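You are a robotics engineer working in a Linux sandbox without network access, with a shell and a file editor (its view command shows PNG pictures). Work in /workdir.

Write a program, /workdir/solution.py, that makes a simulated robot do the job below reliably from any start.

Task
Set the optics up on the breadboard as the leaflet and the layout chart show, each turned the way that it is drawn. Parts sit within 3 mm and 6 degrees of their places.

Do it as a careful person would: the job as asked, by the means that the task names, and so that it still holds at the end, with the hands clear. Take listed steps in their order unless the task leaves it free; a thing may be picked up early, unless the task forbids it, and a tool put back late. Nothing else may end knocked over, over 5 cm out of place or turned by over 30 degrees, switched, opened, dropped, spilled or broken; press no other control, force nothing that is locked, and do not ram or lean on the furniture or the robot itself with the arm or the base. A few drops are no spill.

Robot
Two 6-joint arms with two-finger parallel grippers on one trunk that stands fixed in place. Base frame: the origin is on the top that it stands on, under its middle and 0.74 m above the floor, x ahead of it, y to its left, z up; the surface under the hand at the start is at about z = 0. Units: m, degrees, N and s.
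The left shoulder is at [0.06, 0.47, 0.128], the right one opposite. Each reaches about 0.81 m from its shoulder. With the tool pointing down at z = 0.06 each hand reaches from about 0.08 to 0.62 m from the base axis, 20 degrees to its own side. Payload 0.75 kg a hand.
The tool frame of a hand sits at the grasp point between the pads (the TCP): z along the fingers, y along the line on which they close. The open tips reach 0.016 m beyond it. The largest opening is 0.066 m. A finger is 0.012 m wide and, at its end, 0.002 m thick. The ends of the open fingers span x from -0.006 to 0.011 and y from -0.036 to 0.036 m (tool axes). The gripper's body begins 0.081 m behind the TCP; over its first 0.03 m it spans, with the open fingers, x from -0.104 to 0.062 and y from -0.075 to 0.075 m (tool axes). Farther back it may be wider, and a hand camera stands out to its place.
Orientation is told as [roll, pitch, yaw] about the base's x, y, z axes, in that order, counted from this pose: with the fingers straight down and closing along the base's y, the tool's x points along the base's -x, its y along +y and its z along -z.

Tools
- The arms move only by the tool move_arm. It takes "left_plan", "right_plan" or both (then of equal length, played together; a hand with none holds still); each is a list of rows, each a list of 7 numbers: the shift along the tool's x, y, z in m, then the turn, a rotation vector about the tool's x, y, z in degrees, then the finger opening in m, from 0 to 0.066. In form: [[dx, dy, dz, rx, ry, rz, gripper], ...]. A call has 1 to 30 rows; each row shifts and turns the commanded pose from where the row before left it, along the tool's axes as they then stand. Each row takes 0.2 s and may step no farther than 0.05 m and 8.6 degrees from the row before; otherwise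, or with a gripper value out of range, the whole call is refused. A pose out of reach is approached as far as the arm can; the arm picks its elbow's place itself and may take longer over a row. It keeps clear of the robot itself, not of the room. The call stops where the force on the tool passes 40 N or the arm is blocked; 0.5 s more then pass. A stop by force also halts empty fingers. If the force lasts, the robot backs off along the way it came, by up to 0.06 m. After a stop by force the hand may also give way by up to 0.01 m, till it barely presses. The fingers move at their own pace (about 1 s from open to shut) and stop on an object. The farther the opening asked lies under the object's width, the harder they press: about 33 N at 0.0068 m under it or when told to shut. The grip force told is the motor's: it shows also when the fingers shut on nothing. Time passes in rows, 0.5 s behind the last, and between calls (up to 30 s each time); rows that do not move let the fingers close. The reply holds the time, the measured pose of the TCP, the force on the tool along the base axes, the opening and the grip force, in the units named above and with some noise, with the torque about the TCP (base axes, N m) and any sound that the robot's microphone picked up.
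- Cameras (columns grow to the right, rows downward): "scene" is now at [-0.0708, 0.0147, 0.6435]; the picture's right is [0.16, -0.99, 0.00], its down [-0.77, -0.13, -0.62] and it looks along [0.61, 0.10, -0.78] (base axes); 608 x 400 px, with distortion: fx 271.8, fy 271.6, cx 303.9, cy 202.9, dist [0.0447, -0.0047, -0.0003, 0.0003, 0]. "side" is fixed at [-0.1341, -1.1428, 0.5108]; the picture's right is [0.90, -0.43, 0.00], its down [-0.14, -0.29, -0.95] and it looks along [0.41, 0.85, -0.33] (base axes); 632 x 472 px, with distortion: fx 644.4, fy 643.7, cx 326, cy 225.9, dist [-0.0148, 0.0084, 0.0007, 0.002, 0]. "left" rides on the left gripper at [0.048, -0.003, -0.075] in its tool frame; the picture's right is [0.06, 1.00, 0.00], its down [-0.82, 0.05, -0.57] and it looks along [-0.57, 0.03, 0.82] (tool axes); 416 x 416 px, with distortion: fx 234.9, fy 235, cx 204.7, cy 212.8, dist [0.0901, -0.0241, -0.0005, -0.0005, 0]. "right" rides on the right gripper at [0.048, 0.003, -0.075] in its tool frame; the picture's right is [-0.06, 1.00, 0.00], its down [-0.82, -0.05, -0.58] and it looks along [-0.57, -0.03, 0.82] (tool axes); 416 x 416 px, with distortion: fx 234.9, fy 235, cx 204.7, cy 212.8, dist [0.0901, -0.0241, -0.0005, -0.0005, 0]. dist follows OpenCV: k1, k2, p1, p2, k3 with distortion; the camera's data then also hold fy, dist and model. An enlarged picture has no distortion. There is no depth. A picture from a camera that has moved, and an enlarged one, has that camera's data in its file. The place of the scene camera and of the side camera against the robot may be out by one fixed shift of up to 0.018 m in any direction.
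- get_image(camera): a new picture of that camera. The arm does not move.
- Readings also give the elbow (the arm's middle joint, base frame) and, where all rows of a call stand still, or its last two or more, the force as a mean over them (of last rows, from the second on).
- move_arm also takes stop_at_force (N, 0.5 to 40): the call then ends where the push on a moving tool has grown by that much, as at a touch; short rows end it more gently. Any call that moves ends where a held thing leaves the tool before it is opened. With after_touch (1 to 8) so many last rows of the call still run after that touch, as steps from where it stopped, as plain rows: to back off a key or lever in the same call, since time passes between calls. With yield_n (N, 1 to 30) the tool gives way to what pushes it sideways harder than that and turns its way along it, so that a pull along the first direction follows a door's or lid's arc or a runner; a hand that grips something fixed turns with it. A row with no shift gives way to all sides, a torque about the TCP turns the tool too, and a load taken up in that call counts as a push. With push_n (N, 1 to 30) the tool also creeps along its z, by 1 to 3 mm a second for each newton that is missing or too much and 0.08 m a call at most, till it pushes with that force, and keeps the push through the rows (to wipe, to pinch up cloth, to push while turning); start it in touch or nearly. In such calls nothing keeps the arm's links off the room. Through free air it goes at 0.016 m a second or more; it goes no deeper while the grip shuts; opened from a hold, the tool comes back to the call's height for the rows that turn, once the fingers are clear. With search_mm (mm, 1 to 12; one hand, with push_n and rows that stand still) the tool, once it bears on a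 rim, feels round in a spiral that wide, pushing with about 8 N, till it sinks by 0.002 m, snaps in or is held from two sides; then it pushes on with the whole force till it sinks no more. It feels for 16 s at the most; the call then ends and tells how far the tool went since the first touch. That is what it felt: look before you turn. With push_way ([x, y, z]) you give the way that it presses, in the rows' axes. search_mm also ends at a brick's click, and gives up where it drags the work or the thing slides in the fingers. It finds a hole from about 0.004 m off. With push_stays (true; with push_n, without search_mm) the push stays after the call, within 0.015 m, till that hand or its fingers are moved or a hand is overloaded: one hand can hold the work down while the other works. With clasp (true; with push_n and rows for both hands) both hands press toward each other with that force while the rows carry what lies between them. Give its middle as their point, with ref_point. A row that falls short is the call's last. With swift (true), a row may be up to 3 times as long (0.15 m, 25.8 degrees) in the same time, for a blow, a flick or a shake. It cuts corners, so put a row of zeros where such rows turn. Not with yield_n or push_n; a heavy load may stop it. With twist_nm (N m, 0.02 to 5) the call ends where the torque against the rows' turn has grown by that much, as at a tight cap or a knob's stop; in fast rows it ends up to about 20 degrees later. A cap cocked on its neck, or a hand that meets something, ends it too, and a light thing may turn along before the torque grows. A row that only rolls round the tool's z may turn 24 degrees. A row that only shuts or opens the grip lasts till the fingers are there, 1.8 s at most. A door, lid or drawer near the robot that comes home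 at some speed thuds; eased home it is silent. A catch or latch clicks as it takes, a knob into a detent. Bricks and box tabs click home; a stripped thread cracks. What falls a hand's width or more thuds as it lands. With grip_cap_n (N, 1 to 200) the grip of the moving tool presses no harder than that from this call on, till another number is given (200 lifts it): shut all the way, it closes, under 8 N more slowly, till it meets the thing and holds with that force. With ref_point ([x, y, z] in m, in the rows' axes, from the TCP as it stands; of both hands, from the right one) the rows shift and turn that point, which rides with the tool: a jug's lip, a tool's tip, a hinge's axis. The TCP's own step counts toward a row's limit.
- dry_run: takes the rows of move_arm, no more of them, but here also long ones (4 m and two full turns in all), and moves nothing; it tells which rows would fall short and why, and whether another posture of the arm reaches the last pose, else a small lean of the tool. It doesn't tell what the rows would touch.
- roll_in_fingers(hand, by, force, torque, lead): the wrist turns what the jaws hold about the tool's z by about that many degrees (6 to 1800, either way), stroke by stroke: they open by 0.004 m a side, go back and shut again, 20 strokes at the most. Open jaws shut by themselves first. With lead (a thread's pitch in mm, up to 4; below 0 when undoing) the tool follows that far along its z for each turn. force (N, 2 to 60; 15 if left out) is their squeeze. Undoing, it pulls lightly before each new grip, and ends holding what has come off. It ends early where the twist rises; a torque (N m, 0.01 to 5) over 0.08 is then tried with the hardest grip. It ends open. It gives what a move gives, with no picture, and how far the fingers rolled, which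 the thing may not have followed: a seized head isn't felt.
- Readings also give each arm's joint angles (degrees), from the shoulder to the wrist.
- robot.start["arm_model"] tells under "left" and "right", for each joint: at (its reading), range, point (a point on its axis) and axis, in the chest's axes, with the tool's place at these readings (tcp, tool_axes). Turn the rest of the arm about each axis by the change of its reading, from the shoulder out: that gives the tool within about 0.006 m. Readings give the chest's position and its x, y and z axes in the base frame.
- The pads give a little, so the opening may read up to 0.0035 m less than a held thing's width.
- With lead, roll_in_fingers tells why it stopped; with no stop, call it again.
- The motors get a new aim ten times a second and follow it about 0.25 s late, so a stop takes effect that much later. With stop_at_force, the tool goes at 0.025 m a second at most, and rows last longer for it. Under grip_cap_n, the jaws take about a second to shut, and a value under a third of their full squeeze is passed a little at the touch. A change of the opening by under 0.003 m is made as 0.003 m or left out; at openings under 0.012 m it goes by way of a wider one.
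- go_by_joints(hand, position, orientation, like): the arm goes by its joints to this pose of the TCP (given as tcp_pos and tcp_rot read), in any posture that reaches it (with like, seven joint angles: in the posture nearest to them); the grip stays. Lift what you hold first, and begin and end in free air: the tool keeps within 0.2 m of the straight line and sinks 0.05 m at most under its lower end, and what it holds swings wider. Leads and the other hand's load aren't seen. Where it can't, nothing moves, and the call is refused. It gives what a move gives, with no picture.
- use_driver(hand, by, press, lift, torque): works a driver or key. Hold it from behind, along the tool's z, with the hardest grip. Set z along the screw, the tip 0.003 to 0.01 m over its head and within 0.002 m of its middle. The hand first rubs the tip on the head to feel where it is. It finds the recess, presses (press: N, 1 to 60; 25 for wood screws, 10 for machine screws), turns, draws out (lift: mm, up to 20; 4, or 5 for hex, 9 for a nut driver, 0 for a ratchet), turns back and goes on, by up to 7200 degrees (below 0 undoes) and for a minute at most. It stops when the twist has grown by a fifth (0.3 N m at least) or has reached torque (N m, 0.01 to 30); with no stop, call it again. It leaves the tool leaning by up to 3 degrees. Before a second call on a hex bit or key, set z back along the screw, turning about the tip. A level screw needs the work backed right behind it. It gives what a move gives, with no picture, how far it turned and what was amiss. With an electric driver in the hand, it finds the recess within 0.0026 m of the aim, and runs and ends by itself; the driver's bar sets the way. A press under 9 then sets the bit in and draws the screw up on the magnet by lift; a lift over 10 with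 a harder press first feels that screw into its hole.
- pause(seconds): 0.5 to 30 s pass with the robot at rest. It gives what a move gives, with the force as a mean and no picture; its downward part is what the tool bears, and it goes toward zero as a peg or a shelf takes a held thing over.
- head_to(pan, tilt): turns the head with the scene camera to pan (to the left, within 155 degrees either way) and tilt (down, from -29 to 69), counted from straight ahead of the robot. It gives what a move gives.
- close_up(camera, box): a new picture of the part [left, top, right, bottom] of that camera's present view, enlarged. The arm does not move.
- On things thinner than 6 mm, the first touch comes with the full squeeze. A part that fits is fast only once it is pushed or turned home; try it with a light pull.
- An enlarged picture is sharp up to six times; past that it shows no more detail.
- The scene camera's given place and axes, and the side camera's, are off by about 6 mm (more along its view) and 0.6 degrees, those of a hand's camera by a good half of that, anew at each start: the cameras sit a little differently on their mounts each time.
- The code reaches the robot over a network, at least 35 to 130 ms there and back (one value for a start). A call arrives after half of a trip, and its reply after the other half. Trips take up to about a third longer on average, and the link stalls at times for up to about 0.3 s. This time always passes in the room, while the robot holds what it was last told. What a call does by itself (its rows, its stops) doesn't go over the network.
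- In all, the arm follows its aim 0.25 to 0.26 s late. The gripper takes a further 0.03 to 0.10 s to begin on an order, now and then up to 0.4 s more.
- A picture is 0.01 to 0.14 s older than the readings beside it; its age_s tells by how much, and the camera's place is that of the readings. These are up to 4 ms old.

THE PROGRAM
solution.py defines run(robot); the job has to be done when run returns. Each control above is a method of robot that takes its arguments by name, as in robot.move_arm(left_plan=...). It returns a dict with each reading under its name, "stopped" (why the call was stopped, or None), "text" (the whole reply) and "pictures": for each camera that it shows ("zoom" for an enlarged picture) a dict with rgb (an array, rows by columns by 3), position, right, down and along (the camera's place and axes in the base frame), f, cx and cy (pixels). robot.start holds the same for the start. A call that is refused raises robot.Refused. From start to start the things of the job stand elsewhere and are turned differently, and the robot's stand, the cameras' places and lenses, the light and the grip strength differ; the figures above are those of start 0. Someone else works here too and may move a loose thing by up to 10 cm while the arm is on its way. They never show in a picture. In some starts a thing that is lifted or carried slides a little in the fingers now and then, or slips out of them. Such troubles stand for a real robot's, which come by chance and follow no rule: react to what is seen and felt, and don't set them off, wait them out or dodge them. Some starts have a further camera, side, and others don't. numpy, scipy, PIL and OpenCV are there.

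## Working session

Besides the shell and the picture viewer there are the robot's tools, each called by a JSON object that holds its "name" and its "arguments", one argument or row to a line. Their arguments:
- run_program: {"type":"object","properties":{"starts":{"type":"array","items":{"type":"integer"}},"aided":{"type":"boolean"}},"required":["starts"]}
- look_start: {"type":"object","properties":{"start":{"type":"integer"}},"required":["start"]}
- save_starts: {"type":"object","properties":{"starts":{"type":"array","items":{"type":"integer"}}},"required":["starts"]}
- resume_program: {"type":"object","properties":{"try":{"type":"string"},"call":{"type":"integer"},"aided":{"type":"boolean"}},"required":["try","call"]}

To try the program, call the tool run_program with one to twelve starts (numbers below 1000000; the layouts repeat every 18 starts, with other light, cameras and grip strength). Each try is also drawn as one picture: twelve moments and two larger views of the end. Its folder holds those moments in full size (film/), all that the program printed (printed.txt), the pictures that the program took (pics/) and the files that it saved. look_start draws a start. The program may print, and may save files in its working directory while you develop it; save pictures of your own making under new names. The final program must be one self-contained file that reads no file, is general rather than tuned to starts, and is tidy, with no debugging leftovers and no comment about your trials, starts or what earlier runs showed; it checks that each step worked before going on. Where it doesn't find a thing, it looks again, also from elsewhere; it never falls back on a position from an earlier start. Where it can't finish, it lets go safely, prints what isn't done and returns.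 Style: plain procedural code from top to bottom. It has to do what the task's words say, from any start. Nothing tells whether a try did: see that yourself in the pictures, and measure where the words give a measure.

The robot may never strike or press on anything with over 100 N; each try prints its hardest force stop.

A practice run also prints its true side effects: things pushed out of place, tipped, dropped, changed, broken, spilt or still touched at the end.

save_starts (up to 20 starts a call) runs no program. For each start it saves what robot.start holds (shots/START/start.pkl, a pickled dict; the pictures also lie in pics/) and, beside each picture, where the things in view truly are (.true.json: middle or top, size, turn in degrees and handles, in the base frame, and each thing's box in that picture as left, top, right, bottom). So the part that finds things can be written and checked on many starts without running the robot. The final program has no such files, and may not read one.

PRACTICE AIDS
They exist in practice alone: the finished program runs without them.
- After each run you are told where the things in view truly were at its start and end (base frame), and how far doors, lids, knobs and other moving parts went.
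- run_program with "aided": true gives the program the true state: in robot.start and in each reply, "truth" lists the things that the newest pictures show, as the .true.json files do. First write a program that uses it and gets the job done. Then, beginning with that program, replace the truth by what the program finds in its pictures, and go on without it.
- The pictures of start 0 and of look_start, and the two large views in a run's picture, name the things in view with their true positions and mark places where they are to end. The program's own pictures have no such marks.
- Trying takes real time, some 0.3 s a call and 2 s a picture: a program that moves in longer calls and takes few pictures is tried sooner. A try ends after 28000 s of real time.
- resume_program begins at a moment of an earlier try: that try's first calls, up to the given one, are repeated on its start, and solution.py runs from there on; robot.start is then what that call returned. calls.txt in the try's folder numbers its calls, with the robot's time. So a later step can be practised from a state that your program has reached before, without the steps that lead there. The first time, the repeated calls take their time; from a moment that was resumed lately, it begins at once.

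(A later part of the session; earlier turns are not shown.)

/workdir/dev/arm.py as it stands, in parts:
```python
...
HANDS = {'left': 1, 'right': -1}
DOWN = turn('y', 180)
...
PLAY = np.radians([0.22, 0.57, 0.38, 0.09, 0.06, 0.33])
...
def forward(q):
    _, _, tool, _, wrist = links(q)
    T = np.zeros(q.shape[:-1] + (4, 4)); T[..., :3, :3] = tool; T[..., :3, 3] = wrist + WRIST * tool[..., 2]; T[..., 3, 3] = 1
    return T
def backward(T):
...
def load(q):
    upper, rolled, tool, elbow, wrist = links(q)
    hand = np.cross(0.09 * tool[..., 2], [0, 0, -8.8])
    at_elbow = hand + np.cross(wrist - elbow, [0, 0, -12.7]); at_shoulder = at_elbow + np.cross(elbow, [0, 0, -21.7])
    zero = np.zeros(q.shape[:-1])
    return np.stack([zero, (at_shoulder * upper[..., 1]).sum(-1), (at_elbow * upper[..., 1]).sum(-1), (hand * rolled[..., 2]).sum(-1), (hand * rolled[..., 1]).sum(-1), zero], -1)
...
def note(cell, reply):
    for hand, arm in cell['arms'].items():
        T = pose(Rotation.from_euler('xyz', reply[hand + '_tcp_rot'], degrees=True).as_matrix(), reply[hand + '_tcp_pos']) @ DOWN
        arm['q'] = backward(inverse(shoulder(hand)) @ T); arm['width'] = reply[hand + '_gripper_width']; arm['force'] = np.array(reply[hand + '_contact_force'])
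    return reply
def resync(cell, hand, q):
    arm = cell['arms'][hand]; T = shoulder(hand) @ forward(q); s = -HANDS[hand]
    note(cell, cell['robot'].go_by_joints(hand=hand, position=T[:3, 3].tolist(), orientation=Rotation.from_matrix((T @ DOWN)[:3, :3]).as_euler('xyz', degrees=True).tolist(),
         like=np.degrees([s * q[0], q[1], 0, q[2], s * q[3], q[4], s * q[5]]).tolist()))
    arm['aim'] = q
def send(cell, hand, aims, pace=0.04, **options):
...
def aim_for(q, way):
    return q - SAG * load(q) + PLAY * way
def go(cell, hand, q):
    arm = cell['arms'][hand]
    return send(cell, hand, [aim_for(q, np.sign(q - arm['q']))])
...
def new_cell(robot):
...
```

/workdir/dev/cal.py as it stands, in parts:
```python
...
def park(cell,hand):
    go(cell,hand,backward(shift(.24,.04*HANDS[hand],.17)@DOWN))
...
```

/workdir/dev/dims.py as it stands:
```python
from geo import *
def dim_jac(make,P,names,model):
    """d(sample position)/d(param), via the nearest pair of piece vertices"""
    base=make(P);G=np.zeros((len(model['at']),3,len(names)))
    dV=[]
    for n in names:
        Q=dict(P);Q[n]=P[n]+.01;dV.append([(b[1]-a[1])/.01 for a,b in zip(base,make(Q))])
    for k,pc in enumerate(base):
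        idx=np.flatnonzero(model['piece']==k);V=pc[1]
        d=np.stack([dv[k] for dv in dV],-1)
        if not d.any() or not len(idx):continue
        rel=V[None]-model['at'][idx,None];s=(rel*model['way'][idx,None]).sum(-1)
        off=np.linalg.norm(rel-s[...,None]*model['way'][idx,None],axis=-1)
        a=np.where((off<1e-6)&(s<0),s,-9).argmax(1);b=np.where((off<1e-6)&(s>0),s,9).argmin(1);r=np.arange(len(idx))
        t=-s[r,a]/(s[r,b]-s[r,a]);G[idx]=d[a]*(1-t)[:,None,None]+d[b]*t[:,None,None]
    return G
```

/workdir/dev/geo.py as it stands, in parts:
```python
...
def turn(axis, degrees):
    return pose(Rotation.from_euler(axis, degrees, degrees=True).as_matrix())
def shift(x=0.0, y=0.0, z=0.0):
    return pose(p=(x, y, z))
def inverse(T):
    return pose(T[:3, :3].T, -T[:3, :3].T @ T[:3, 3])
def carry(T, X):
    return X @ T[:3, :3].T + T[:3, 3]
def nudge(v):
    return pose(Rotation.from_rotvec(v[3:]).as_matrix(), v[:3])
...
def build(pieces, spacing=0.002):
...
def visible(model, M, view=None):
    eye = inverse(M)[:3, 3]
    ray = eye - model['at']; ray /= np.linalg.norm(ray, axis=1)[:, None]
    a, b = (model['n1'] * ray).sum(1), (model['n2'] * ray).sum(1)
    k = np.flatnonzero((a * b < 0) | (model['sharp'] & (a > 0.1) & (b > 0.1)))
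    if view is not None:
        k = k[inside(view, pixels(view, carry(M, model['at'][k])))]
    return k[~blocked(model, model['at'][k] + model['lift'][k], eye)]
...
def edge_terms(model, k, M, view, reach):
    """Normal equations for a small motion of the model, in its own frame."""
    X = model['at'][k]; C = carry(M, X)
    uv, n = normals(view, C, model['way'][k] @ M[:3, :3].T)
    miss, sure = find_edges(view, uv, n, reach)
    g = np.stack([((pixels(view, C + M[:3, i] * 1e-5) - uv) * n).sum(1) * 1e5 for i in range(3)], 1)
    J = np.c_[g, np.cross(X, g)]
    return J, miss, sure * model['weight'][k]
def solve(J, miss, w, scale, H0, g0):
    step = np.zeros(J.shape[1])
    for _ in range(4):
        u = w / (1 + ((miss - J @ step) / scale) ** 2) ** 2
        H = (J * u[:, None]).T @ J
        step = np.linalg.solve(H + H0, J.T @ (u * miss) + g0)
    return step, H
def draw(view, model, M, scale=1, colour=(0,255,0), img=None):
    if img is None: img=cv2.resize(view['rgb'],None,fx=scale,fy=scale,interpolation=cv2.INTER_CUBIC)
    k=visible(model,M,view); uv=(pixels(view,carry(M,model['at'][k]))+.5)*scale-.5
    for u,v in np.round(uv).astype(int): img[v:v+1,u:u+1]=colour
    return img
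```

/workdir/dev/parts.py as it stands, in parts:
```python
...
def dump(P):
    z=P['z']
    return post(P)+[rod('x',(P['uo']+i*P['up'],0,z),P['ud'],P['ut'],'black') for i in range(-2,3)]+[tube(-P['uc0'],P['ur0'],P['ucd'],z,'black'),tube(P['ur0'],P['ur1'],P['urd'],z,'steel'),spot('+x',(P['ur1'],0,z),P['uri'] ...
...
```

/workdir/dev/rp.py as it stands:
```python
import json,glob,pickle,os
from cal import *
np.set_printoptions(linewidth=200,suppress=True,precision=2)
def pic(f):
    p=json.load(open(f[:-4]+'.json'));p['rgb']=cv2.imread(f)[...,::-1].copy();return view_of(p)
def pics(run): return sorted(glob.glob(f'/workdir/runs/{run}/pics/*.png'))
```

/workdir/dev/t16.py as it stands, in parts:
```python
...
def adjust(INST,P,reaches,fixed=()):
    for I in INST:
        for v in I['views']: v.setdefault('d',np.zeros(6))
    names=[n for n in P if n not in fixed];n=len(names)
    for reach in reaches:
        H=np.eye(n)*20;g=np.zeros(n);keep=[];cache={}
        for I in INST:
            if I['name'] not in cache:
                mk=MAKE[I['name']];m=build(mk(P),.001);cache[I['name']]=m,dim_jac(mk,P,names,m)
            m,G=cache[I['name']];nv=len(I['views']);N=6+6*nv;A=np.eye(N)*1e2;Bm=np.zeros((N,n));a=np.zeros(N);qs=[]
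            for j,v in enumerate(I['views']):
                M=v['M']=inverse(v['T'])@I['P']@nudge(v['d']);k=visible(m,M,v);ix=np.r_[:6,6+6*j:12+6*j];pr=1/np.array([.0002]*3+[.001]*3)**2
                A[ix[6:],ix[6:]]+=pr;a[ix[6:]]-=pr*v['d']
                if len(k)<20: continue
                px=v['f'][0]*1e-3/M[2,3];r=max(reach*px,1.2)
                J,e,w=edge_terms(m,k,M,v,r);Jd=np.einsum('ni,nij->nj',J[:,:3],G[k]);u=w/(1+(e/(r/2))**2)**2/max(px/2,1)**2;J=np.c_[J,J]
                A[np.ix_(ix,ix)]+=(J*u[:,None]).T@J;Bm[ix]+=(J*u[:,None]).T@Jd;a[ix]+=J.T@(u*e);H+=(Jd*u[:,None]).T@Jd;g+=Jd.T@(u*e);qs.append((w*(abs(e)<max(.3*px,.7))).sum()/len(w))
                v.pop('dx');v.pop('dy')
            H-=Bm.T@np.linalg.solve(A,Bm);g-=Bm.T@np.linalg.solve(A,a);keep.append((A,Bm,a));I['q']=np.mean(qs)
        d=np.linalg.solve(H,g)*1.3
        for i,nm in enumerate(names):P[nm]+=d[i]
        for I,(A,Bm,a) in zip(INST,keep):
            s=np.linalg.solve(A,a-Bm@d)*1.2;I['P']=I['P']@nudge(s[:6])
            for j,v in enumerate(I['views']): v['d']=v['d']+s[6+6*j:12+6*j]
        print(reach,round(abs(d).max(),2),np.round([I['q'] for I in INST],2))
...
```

View /tmp/a.png

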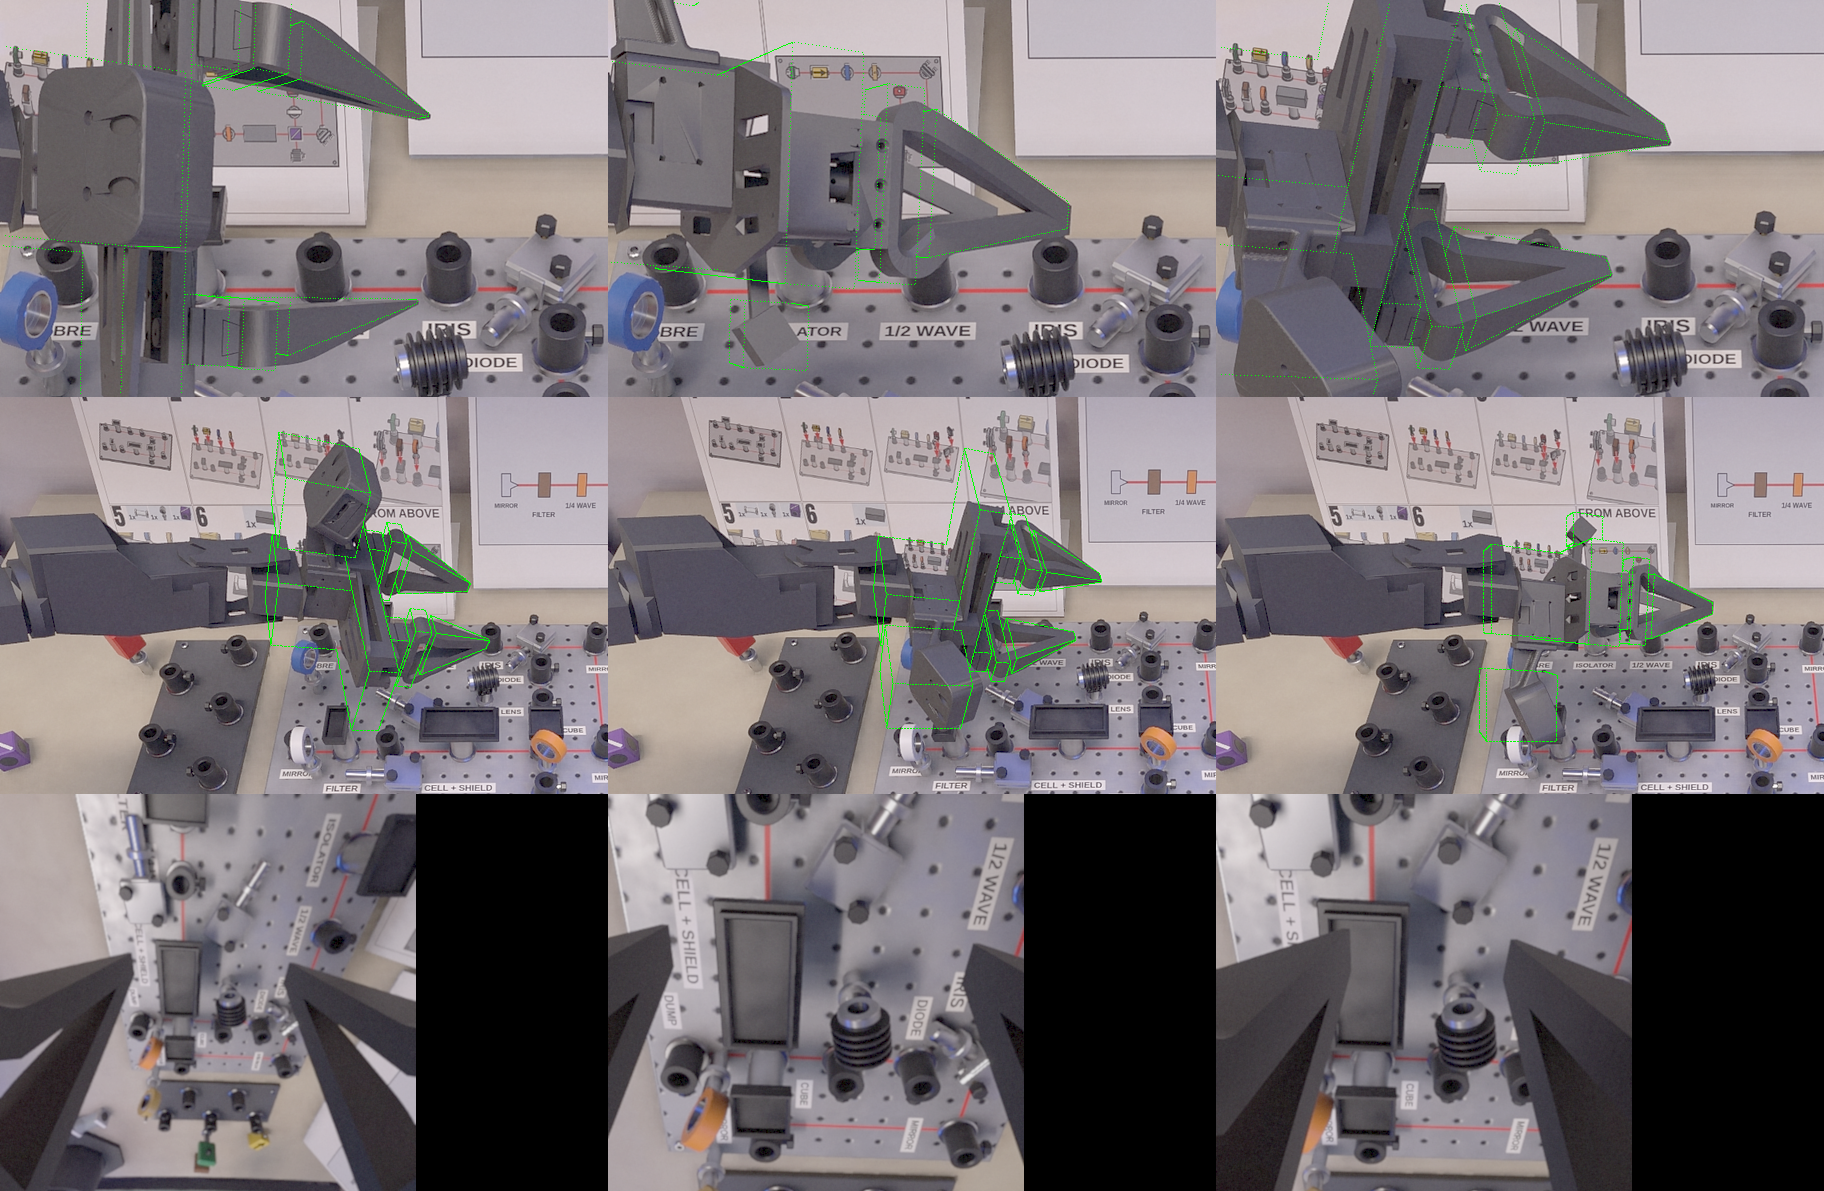

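```bash
cd /workdir/dev; cat > t22.py <<'EOF'
from rp import *
from dims import dim_jac
FP=dict(tz=16,t0=-2.5,t1=7.5,ty0=0,ty1=1.3,m0=-22,m1=19,my0=3,my1=23,mz=-30)
def quad(x0,x1,y0,y1,z): return [[x,y,z] for x in(x0,x1) for y in(y0,y1)]
def hand(P,w):
    a=np.array(quad(P['t0'],P['t1'],P['ty0'],P['ty1'],P['tz'])+quad(P['m0'],P['m1'],P['my0'],P['my1'],P['mz']))
    return [('solid',(a+[0,w*500,0])*[1,s,1]*1e-3,'black') for s in(1,-1)]
V=[]
for s in (3,9):
    D,L,arms=pickle.load(open(f'/workdir/runs/008_start{s}/D.pkl','rb'))
    for n,t,v in D:
        if n=='finger' or n=='grip' and s==3:
            v['w']=t[1];v['M']=inverse(v['T'])@t[0];v['M0']=v['M'];v['grp']=(s,v['hand']) if n=='finger' else len(V);V.append(v)
            v['rgb']=(255*(v['rgb']/255.)**.7).astype('u1')
P=dict(FP);names=[n for n in P if n!='mz'];n=len(names);grps=list(dict.fromkeys(v['grp'] for v in V));X=np.zeros((len(grps),6))
for reach in [6,5,4,3,3,2,2,2,1.5,1.5,1,1,1,.7,.7,.5,.5]:
    N=n+6*len(grps);H=np.eye(N);H[:n,:n]*=3;g=np.zeros(N);qs=[]
    for j,gr in enumerate(grps):
        ix=np.arange(n+6*j,n+6*j+6);pr=1/np.array([.0005]*3+[.002]*3 if isinstance(gr,tuple) else [.001]*3+[.004]*3)**2;H[ix,ix]+=pr;g[ix]-=pr*X[j]
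    for v in V:
        j=grps.index(v['grp']);M=v['M']=v['M0']@nudge(X[j]);mk=lambda P:hand(P,v['w']);m=build(mk(P),.001);G=dim_jac(mk,P,names,m);k=visible(m,M,v);k=k[m['at'][k,2]>-.022]
        if len(k)<10:continue
        px=v['f'][0]*1e-3/M[2,3];r=max(reach*px*(.6 if 'hand' in v else 1),1.5);J,e,w=edge_terms(m,k,M,v,r);u=w/(1+(e/(r/2))**2)**2/max(px/2,1)**2*.2
        J=np.c_[np.einsum('ni,nij->nj',J[:,:3],G[k]),J];ix=np.r_[:n,n+6*j:n+6*j+6];H[np.ix_(ix,ix)]+=(J*u[:,None]).T@J;g[ix]+=J.T@(u*e);qs.append((w*(abs(e)<1)).sum()/len(w))
    d=np.linalg.solve(H,g)*1.2
    for i,nm in enumerate(names):P[nm]+=d[i]
    X+=d[n:].reshape(-1,6)
print({k:round(float(x),1) for k,x in P.items()},np.round(qs,2))
for gr,x in zip(grps,X): print(gr,x*[1e3,1e3,1e3,57,57,57]) if isinstance(gr,tuple) or gr%4==0 else 0
im=[]
for v in [V[i] for i in (2,8,4,15,19,22,27,31,43)]:
    I=draw(dict(v,rgb=(255*(v['rgb']/255.)**.7).astype('u1')),build(hand(P,v['w']),.001),v['M']);im.append(I[:397,-416:])
cv2.imwrite('/tmp/a.png',np.vstack([np.hstack(im[i:i+3]) for i in (0,3,6)])[...,::-1])
EOF
python3 t22.py
```

```text
{'tz': 16.7, 't0': -1.7, 't1': 8.2, 'ty0': -0.1, 'ty1': 1.4, 'm0': -19.3, 'm1': 17.4, 'my0': 4.9, 'my1': 22.4, 'mz': -30.0} [0.8  0.79 0.73 0.78 0.86 0.83 0.81 0.91 0.76 0.9  0.85 0.83 0.86 0.86 0.79 0.74 0.69 0.58 0.61 0.46 0.38 0.25 0.77 0.53 0.76 0.76 0.62 0.5  0.64 0.62 0.82 0.79 0.57 0.54 0.59 0.46 0.61 0.63 0.77
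 0.83 0.82 0.82 0.7  0.67 0.61 0.47]
0 [ 0.14 -0.45  0.28  0.01  0.    0.06]
4 [-0.15 -0.48 -0.06  0.02 -0.02  0.12]
8 [ 0.82 -0.12  0.3  -0.03  0.01 -0.01]
12 [-0.03  0.41  0.21 -0.06 -0.01 -0.01]
(3, 'left') [-0.2   0.11 -0.41 -0.03  0.    0.08]
(3, 'right') [-0.07  0.39  0.07 -0.01 -0.   -0.02]
(9, 'left') [-0.08 -0.43  0.17 -0.04 -0.    0.1 ]
(9, 'right') [-0.03 -0.09 -0.49 -0.01  0.   -0.01]
```

View /tmp/a.png

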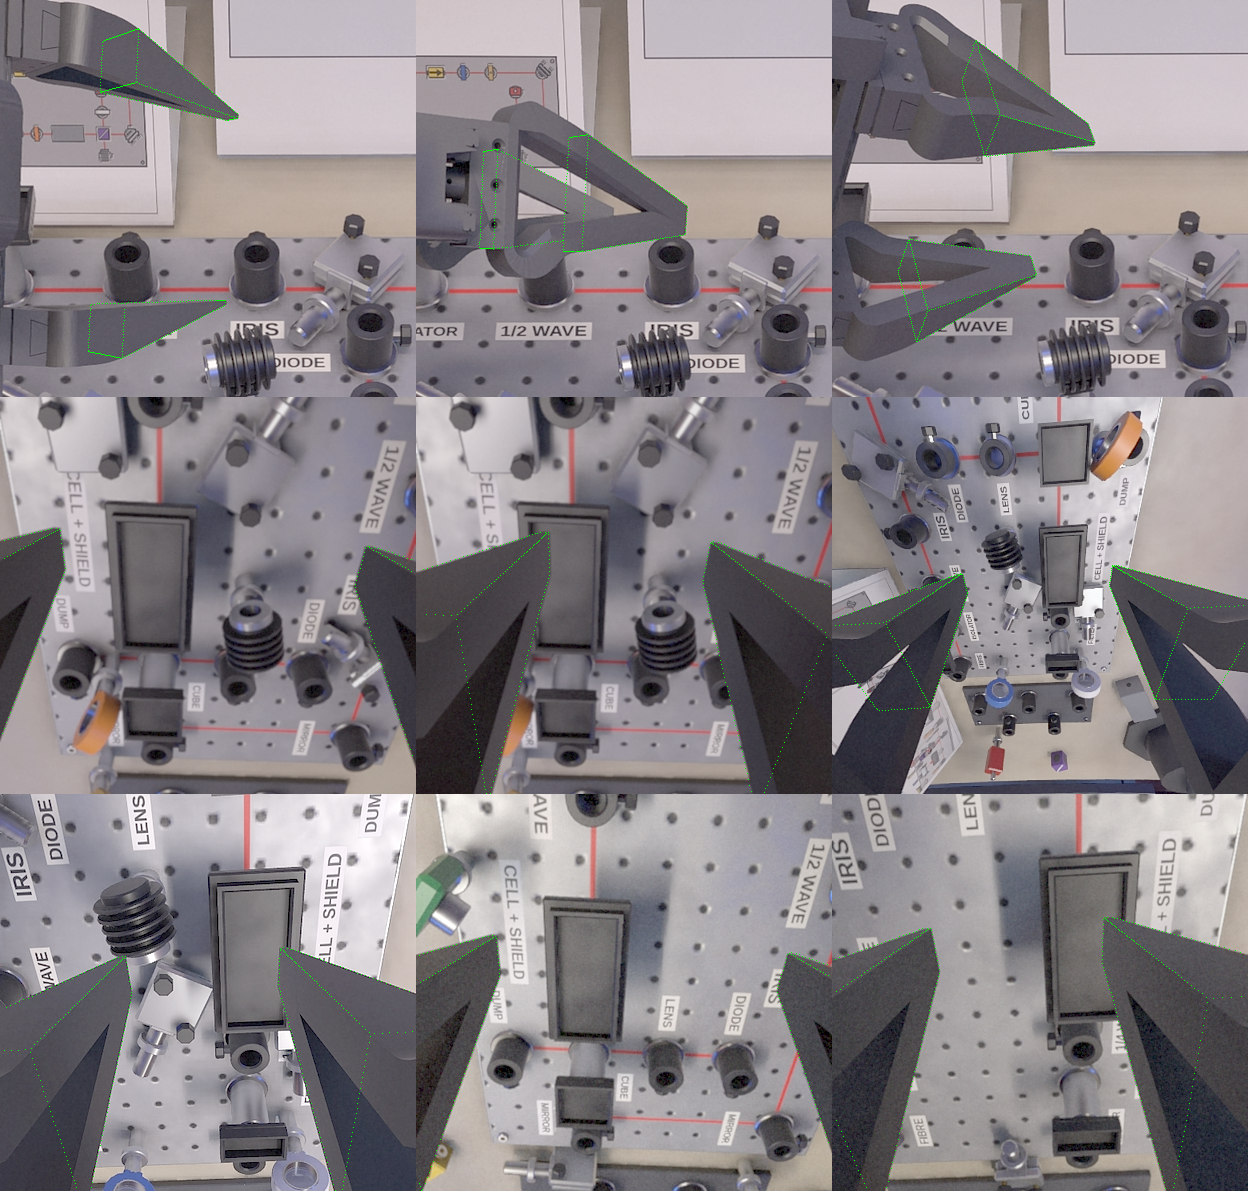

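```bash
cd /workdir
cat > solution.py <<'EOF'
import sys,time,pickle; sys.path.insert(0,'/workdir/dev')
from cal import *
np.set_printoptions(linewidth=200,suppress=True,precision=2)
def run(robot):
    cell=new_cell(robot);L=[];rng=np.random.default_rng(1)
    for hand,arm in cell['arms'].items():
        resync(cell,hand,backward(shift(0,0,.03)@forward(arm['q'])));park(cell,hand)
        s=HANDS[hand]
        for i in range(6):
            r,a=rng.uniform(.25,.52),-s*rng.uniform(50,70);T=turn('z',a)@shift(r,0,.05)@DOWN@turn('y',-rng.uniform(0,25))@turn('z',rng.uniform(-90,90));q=backward(T)
            way=np.sign(backward(shift(0,0,-.02)@T)-q+1e-9);bias=np.zeros(6)
            log=lambda k,q:L.append((hand,i,k,q.copy(),arm['aim'].copy(),arm['q'].copy(),way.copy()))
            go(cell,hand,q-way*np.radians(3));off=np.ones(6)
            for j in range(5):
                aim=aim_for(q,way)+bias;back=aim-way*off*(2*PLAY+np.radians(.9))
                send(cell,hand,[back,back,(back+2*aim)/3,aim,aim,aim]);log('come',q)
                centre=aim-way*PLAY*.7
                send(cell,hand,[centre]*2);log('ease',q)
                if j>0: bias+=(q-arm['q'])*.8
            note(cell,robot.pause(seconds=3));log('wait',q)
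            for d in (.004,.004):
                dq=np.array([0,d/r,0,0,0,0]);q=q+dq;aim=centre.copy();aim[1]=(aim_for(q,way)+bias)[1];send(cell,hand,[aim]*3);log('down',q)
        park(cell,hand)
    pickle.dump(L,open('D.pkl','wb'))
EOF
```

```text
(no output)
```

{"name": "run_program", "arguments": {
  "starts": [14,8]
}}

```text
start 14: the program ran to its end; ended at 281 s after 174 calls; force stops 0; side effects: none; picture: runs/009_start14/film.png
truly, at the start (base frame, m): fibre collimator middle [0.167, -0.263, 0.039], turned -176.0 degrees; half-wave plate middle [0.453, 0.461, 0.041], turned 114.0 degrees; brass iris middle [0.312, -0.381, 0.045], turned 150.0 degrees; silver mirror middle [0.255, 0.068, 0.029], turned 65.0 degrees; silver mirror middle [0.423, 0.011, 0.029], turned 8.0 degrees; silver mirror middle [0.52, 0.476, 0.019], turned -162.0 degrees; quarter-wave plate middle [0.461, -0.085, 0.053], turned 26.0 degrees; focusing lens middle [0.369, 0.236, 0.053], turned 141.0 degrees; red photodiode middle [0.273, 0.206, 0.059], turned 52.0 degrees; beam dump middle [0.188, -0.38, 0.039], turned -70.0 degrees; optical isolator middle [0.255, -0.46, 0.013], turned -126.0 degrees; splitter cube middle [0.344, 0.532, 0.015], turned 27.0 degrees; vapour cell middle [0.433, -0.458, 0.014], turned 38.0 degrees; magnetic shield middle [0.492, 0.57, 0.017], turned 108.0 degrees; filter block middle [0.43, -0.339, 0.018], turned -139.0 degrees; leaflet middle [0.669, 0.275, 0.133], turned -90.0 degrees
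truly, at the end (base frame, m): fibre collimator middle [0.167, -0.263, 0.039], turned -176.0 degrees; half-wave plate middle [0.453, 0.461, 0.041], turned 114.0 degrees; brass iris middle [0.312, -0.381, 0.045], turned 150.0 degrees; silver mirror middle [0.255, 0.068, 0.029], turned 65.0 degrees; silver mirror middle [0.423, 0.011, 0.029], turned 8.0 degrees; silver mirror middle [0.52, 0.476, 0.019], turned -162.0 degrees; quarter-wave plate middle [0.461, -0.085, 0.053], turned 26.0 degrees; focusing lens middle [0.369, 0.236, 0.053], turned 141.0 degrees; red photodiode middle [0.273, 0.206, 0.059], turned 52.0 degrees; beam dump middle [0.188, -0.38, 0.039], turned -70.0 degrees; optical isolator middle [0.255, -0.46, 0.013], turned -126.0 degrees; splitter cube middle [0.344, 0.532, 0.015], turned 27.0 degrees; vapour cell middle [0.433, -0.458, 0.014], turned 38.0 degrees; magnetic shield middle [0.492, 0.57, 0.017], turned 108.0 degrees; filter block middle [0.43, -0.339, 0.018], turned -139.0 degrees

start 8: the program ran to its end; ended at 280 s after 174 calls; force stops 0; side effects: none; picture: runs/009_start8/film.png
truly, at the start (base frame, m): fibre collimator middle [0.5, -0.483, 0.039], turned 111.0 degrees; half-wave plate middle [0.521, 0.152, 0.041], turned -36.0 degrees; brass iris middle [0.23, -0.15, 0.057], turned -47.0 degrees; silver mirror middle [0.498, 0.283, 0.016], turned 173.0 degrees; silver mirror middle [0.531, -0.137, 0.017], turned -162.0 degrees; silver mirror middle [0.368, 0.028, 0.029], turned -135.0 degrees; quarter-wave plate middle [0.197, -0.435, 0.041], turned -29.0 degrees; focusing lens middle [0.319, 0.197, 0.053], turned 14.0 degrees; red photodiode middle [0.408, 0.406, 0.047], turned 68.0 degrees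; beam dump middle [0.457, -0.121, 0.052], turned -163.0 degrees; optical isolator middle [0.358, -0.448, 0.013], turned 139.0 degrees; splitter cube middle [0.464, 0.474, 0.015], turned -117.0 degrees; vapour cell middle [0.523, -0.379, 0.014], turned 65.0 degrees; magnetic shield middle [0.325, 0.468, 0.017], turned -48.0 degrees; filter block middle [0.264, -0.418, 0.018], turned -97.0 degrees; layout chart middle [0.669, -0.225, 0.133], turned -90.0 degrees
truly, at the end (base frame, m): fibre collimator middle [0.5, -0.483, 0.039], turned 111.0 degrees; half-wave plate middle [0.521, 0.152, 0.041], turned -36.0 degrees; brass iris middle [0.23, -0.15, 0.057], turned -47.0 degrees; silver mirror middle [0.498, 0.283, 0.016], turned 173.0 degrees; silver mirror middle [0.531, -0.137, 0.017], turned -162.0 degrees; silver mirror middle [0.368, 0.028, 0.029], turned -135.0 degrees; quarter-wave plate middle [0.197, -0.435, 0.041], turned -29.0 degrees; focusing lens middle [0.319, 0.197, 0.053], turned 14.0 degrees; red photodiode middle [0.408, 0.406, 0.047], turned 68.0 degrees; beam dump middle [0.457, -0.121, 0.052], turned -163.0 degrees; optical isolator middle [0.358, -0.448, 0.013], turned 139.0 degrees; splitter cube middle [0.464, 0.474, 0.015], turned -117.0 degrees; vapour cell middle [0.523, -0.379, 0.014], turned 65.0 degrees; magnetic shield middle [0.325, 0.468, 0.017], turned -48.0 degrees; filter block middle [0.264, -0.418, 0.018], turned -97.0 degrees
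```

```bash
cd /workdir/dev; cat > t23.py <<'EOF'
from rp import *
rows=[]
for s in (14,8):
    L=pickle.load(open(f'/workdir/runs/009_start{s}/D.pkl','rb'))
    for n in range(0,len(L),13):
        B=L[n:n+13];tip=lambda q:carry(forward(q),np.array([0,0,.06]))
        e=np.array([np.r_[np.degrees(b[5]-b[3]),(tip(b[5])-tip(b[3]))*1e3] for b in B]);rows.append(e)
        if n in(0,13*7) and s==14: print(B[0][6]);print(e)
E=np.array(rows);print('rms');print(np.sqrt((E**2).mean(0)))
print('repeat come',(E[:,2]-E[:,0]).std(0));print('ease-come',(E[:,3]-E[:,2]).std(0));print('wait',(E[:,10]-E[:,9]).std(0));print('down',(E[:,11]-E[:,10]).mean(0),(E[:,11]-E[:,10]).std(0))
print('lateral',np.sort(np.linalg.norm(E[:,5,6:8],axis=1)),np.sort(np.linalg.norm(E[:,7,6:8],axis=1)))
EOF
python3 t23.py
```

```text
[ 1.  1.  1.  1. -1.  1.]
[[-0.15  0.21 -0.32  0.3   0.12 -0.28  0.72 -0.96  0.3 ]
 [-0.11  0.25 -0.3   0.08  0.12 -0.21 -0.01 -1.07 -0.1 ]
 [-0.1   0.15 -0.08 -0.11 -0.14 -0.07 -0.75 -1.37 -0.6 ]
 [-0.09  0.18 -0.09 -0.03 -0.03  0.03 -0.51 -0.83 -0.7 ]
 [ 0.14 -0.07  0.07 -0.13 -0.06  0.18  0.35  0.23  0.1 ]
 [ 0.14 -0.05  0.1  -0.02 -0.1   0.16  0.75  0.38 -0.2 ]
 [ 0.18  0.   -0.06 -0.13 -0.01  0.22  0.75 -0.07  0.3 ]
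 [ 0.21  0.04 -0.06 -0.01 -0.12  0.23  1.6  -0.31  0.11]
 [-0.28  0.18  0.01  0.08 -0.03 -0.37 -1.46 -0.58 -1.31]
 [-0.28  0.18  0.05  0.18 -0.05 -0.39 -1.07 -0.33 -1.51]
 [-0.25  0.24 -0.02  0.16  0.07 -0.36 -1.03 -0.14 -1.52]
 [-0.19 -0.07  0.1   0.1  -0.03 -0.29 -0.94  0.02  0.  ]
 [-0.21 -0.27 -0.03  0.07 -0.1  -0.3  -0.79 -1.06  2.03]]
[ 1.  1.  1.  1. -1.  1.]
[[ 0.44  0.42  0.06 -0.2  -0.29  0.91 -1.12  1.37 -2.34]
 [ 0.47  0.43  0.08 -0.24 -0.18  0.84 -1.33  0.84 -2.57]
 [ 0.    0.2   0.07  0.04 -0.21  0.11  0.01  0.54 -1.31]
 [ 0.15  0.28  0.09 -0.08 -0.17  0.39 -0.36  0.39 -1.84]
 [ 0.34  0.19 -0.38 -0.36  0.36  0.64 -0.14  0.53  0.96]
 [ 0.24  0.18 -0.36  0.07  0.15 -0.15 -1.03  1.76  1.11]
 [-0.29  0.08  0.09 -0.   -0.16 -0.27  1.53 -0.34 -0.8 ]
 [-0.31  0.08  0.14 -0.04 -0.31 -0.27  1.9  -0.07 -0.98]
 [-0.05  0.02 -0.03  0.22  0.14 -0.08 -0.76 -0.16 -0.03]
 [-0.07  0.05 -0.05  0.12  0.15 -0.08 -0.28 -0.33 -0.14]
 [-0.05  0.03 -0.05  0.12  0.18 -0.07 -0.38 -0.43 -0.04]
 [-0.14 -0.06 -0.02  0.21  0.18 -0.23 -0.35 -0.56  0.28]
 [-0.09 -0.05 -0.03  0.15  0.15 -0.11 -0.31 -0.42  0.3 ]]
rms
[[0.19 0.28 0.23 0.18 0.17 0.3  0.96 0.97 1.19]
 [0.18 0.28 0.22 0.13 0.16 0.25 0.9  1.05 1.21]
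 [0.14 0.22 0.24 0.1  0.2  0.19 0.65 0.91 1.19]
 [0.13 0.22 0.19 0.1  0.17 0.22 0.73 0.95 1.35]
 [0.17 0.17 0.2  0.16 0.21 0.26 1.15 0.83 0.81]
 [0.16 0.16 0.21 0.12 0.2  0.22 0.96 1.03 0.79]
 [0.15 0.18 0.23 0.19 0.24 0.26 0.88 0.89 0.98]
 [0.14 0.17 0.23 0.14 0.18 0.23 0.91 0.9  0.92]
 [0.15 0.17 0.21 0.16 0.16 0.27 0.99 0.85 1.12]
 [0.17 0.16 0.2  0.11 0.16 0.23 1.09 0.94 1.05]
 [0.15 0.16 0.2  0.11 0.16 0.21 1.11 0.87 1.02]
 [0.15 0.15 0.19 0.12 0.23 0.2  1.04 1.13 1.46]
 [0.15 0.15 0.19 0.12 0.22 0.21 1.12 1.15 1.68]]
repeat come [0.19 0.17 0.21 0.19 0.17 0.28 0.94 0.93 0.56]
ease-come [0.05 0.04 0.09 0.11 0.19 0.1  0.47 0.54 0.44]
wait [0.03 0.03 0.05 0.04 0.07 0.04 0.14 0.18 0.14]
down [ 0.    0.02  0.02 -0.06 -0.12  0.    0.27  0.13 -0.11] [0.05 0.23 0.06 0.12 0.19 0.09 0.6  0.79 1.71]
lateral [0.19 0.52 0.53 0.84 0.86 0.86 0.94 0.95 0.96 1.15 1.18 1.35 1.38 1.38 1.38 1.44 1.47 1.54 1.74 1.83 1.86 2.01 2.04 2.68] [0.24 0.42 0.45 0.47 0.53 0.55 0.56 0.61 0.62 0.63 0.83 0.89 0.97 1.17 1.34 1.46 1.63 1.66 1.74 1.77 1.8  1.9  2.13 2.49]
```

```bash
cd /workdir; ls . dev runs shots; wc -l dev/*.py
```

```text
.:
dev
mont.py
pics
runs
shots
solution.py
start0

dev:
__pycache__
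arm.py
bench.py
boardm.py
cal.py
dims.py
geo.py
lib.py
parts.py
rp.py
t1.py
t10.py
t11.py
t12.py
t13.py
t14.py
t15.py
t16.py
t17.py
t18.py
t19.py
t2.py
t20.py
t21.py
t22.py
t23.py
t3.py
t4.py
t5.py
t6.py
t7.py
t8.py
t9.py

runs:
002_start0
003_start7
004_start7
005_start14
005_start6
005_start7
006_start16
006_start7
007_start14
007_start8
008_start3
008_start9
009_start14
009_start8

shots:
0
1
10
11
12
13
14
15
16
17
2
3
4
5
6
7
8
9
  103 dev/arm.py
   21 dev/bench.py
   21 dev/boardm.py
   87 dev/cal.py
   16 dev/dims.py
  153 dev/geo.py
   65 dev/lib.py
   47 dev/parts.py
    6 dev/rp.py
   35 dev/t1.py
   15 dev/t10.py
   26 dev/t11.py
   14 dev/t12.py
   27 dev/t13.py
   31 dev/t14.py
   26 dev/t15.py
   35 dev/t16.py
   14 dev/t17.py
   13 dev/t18.py
   10 dev/t19.py
    8 dev/t2.py
    7 dev/t20.py
   16 dev/t21.py
   33 dev/t22.py
   11 dev/t23.py
   65 dev/t3.py
   33 dev/t4.py
   34 dev/t5.py
   15 dev/t6.py
   13 dev/t7.py
   15 dev/t8.py
   17 dev/t9.py
 1032 total
```

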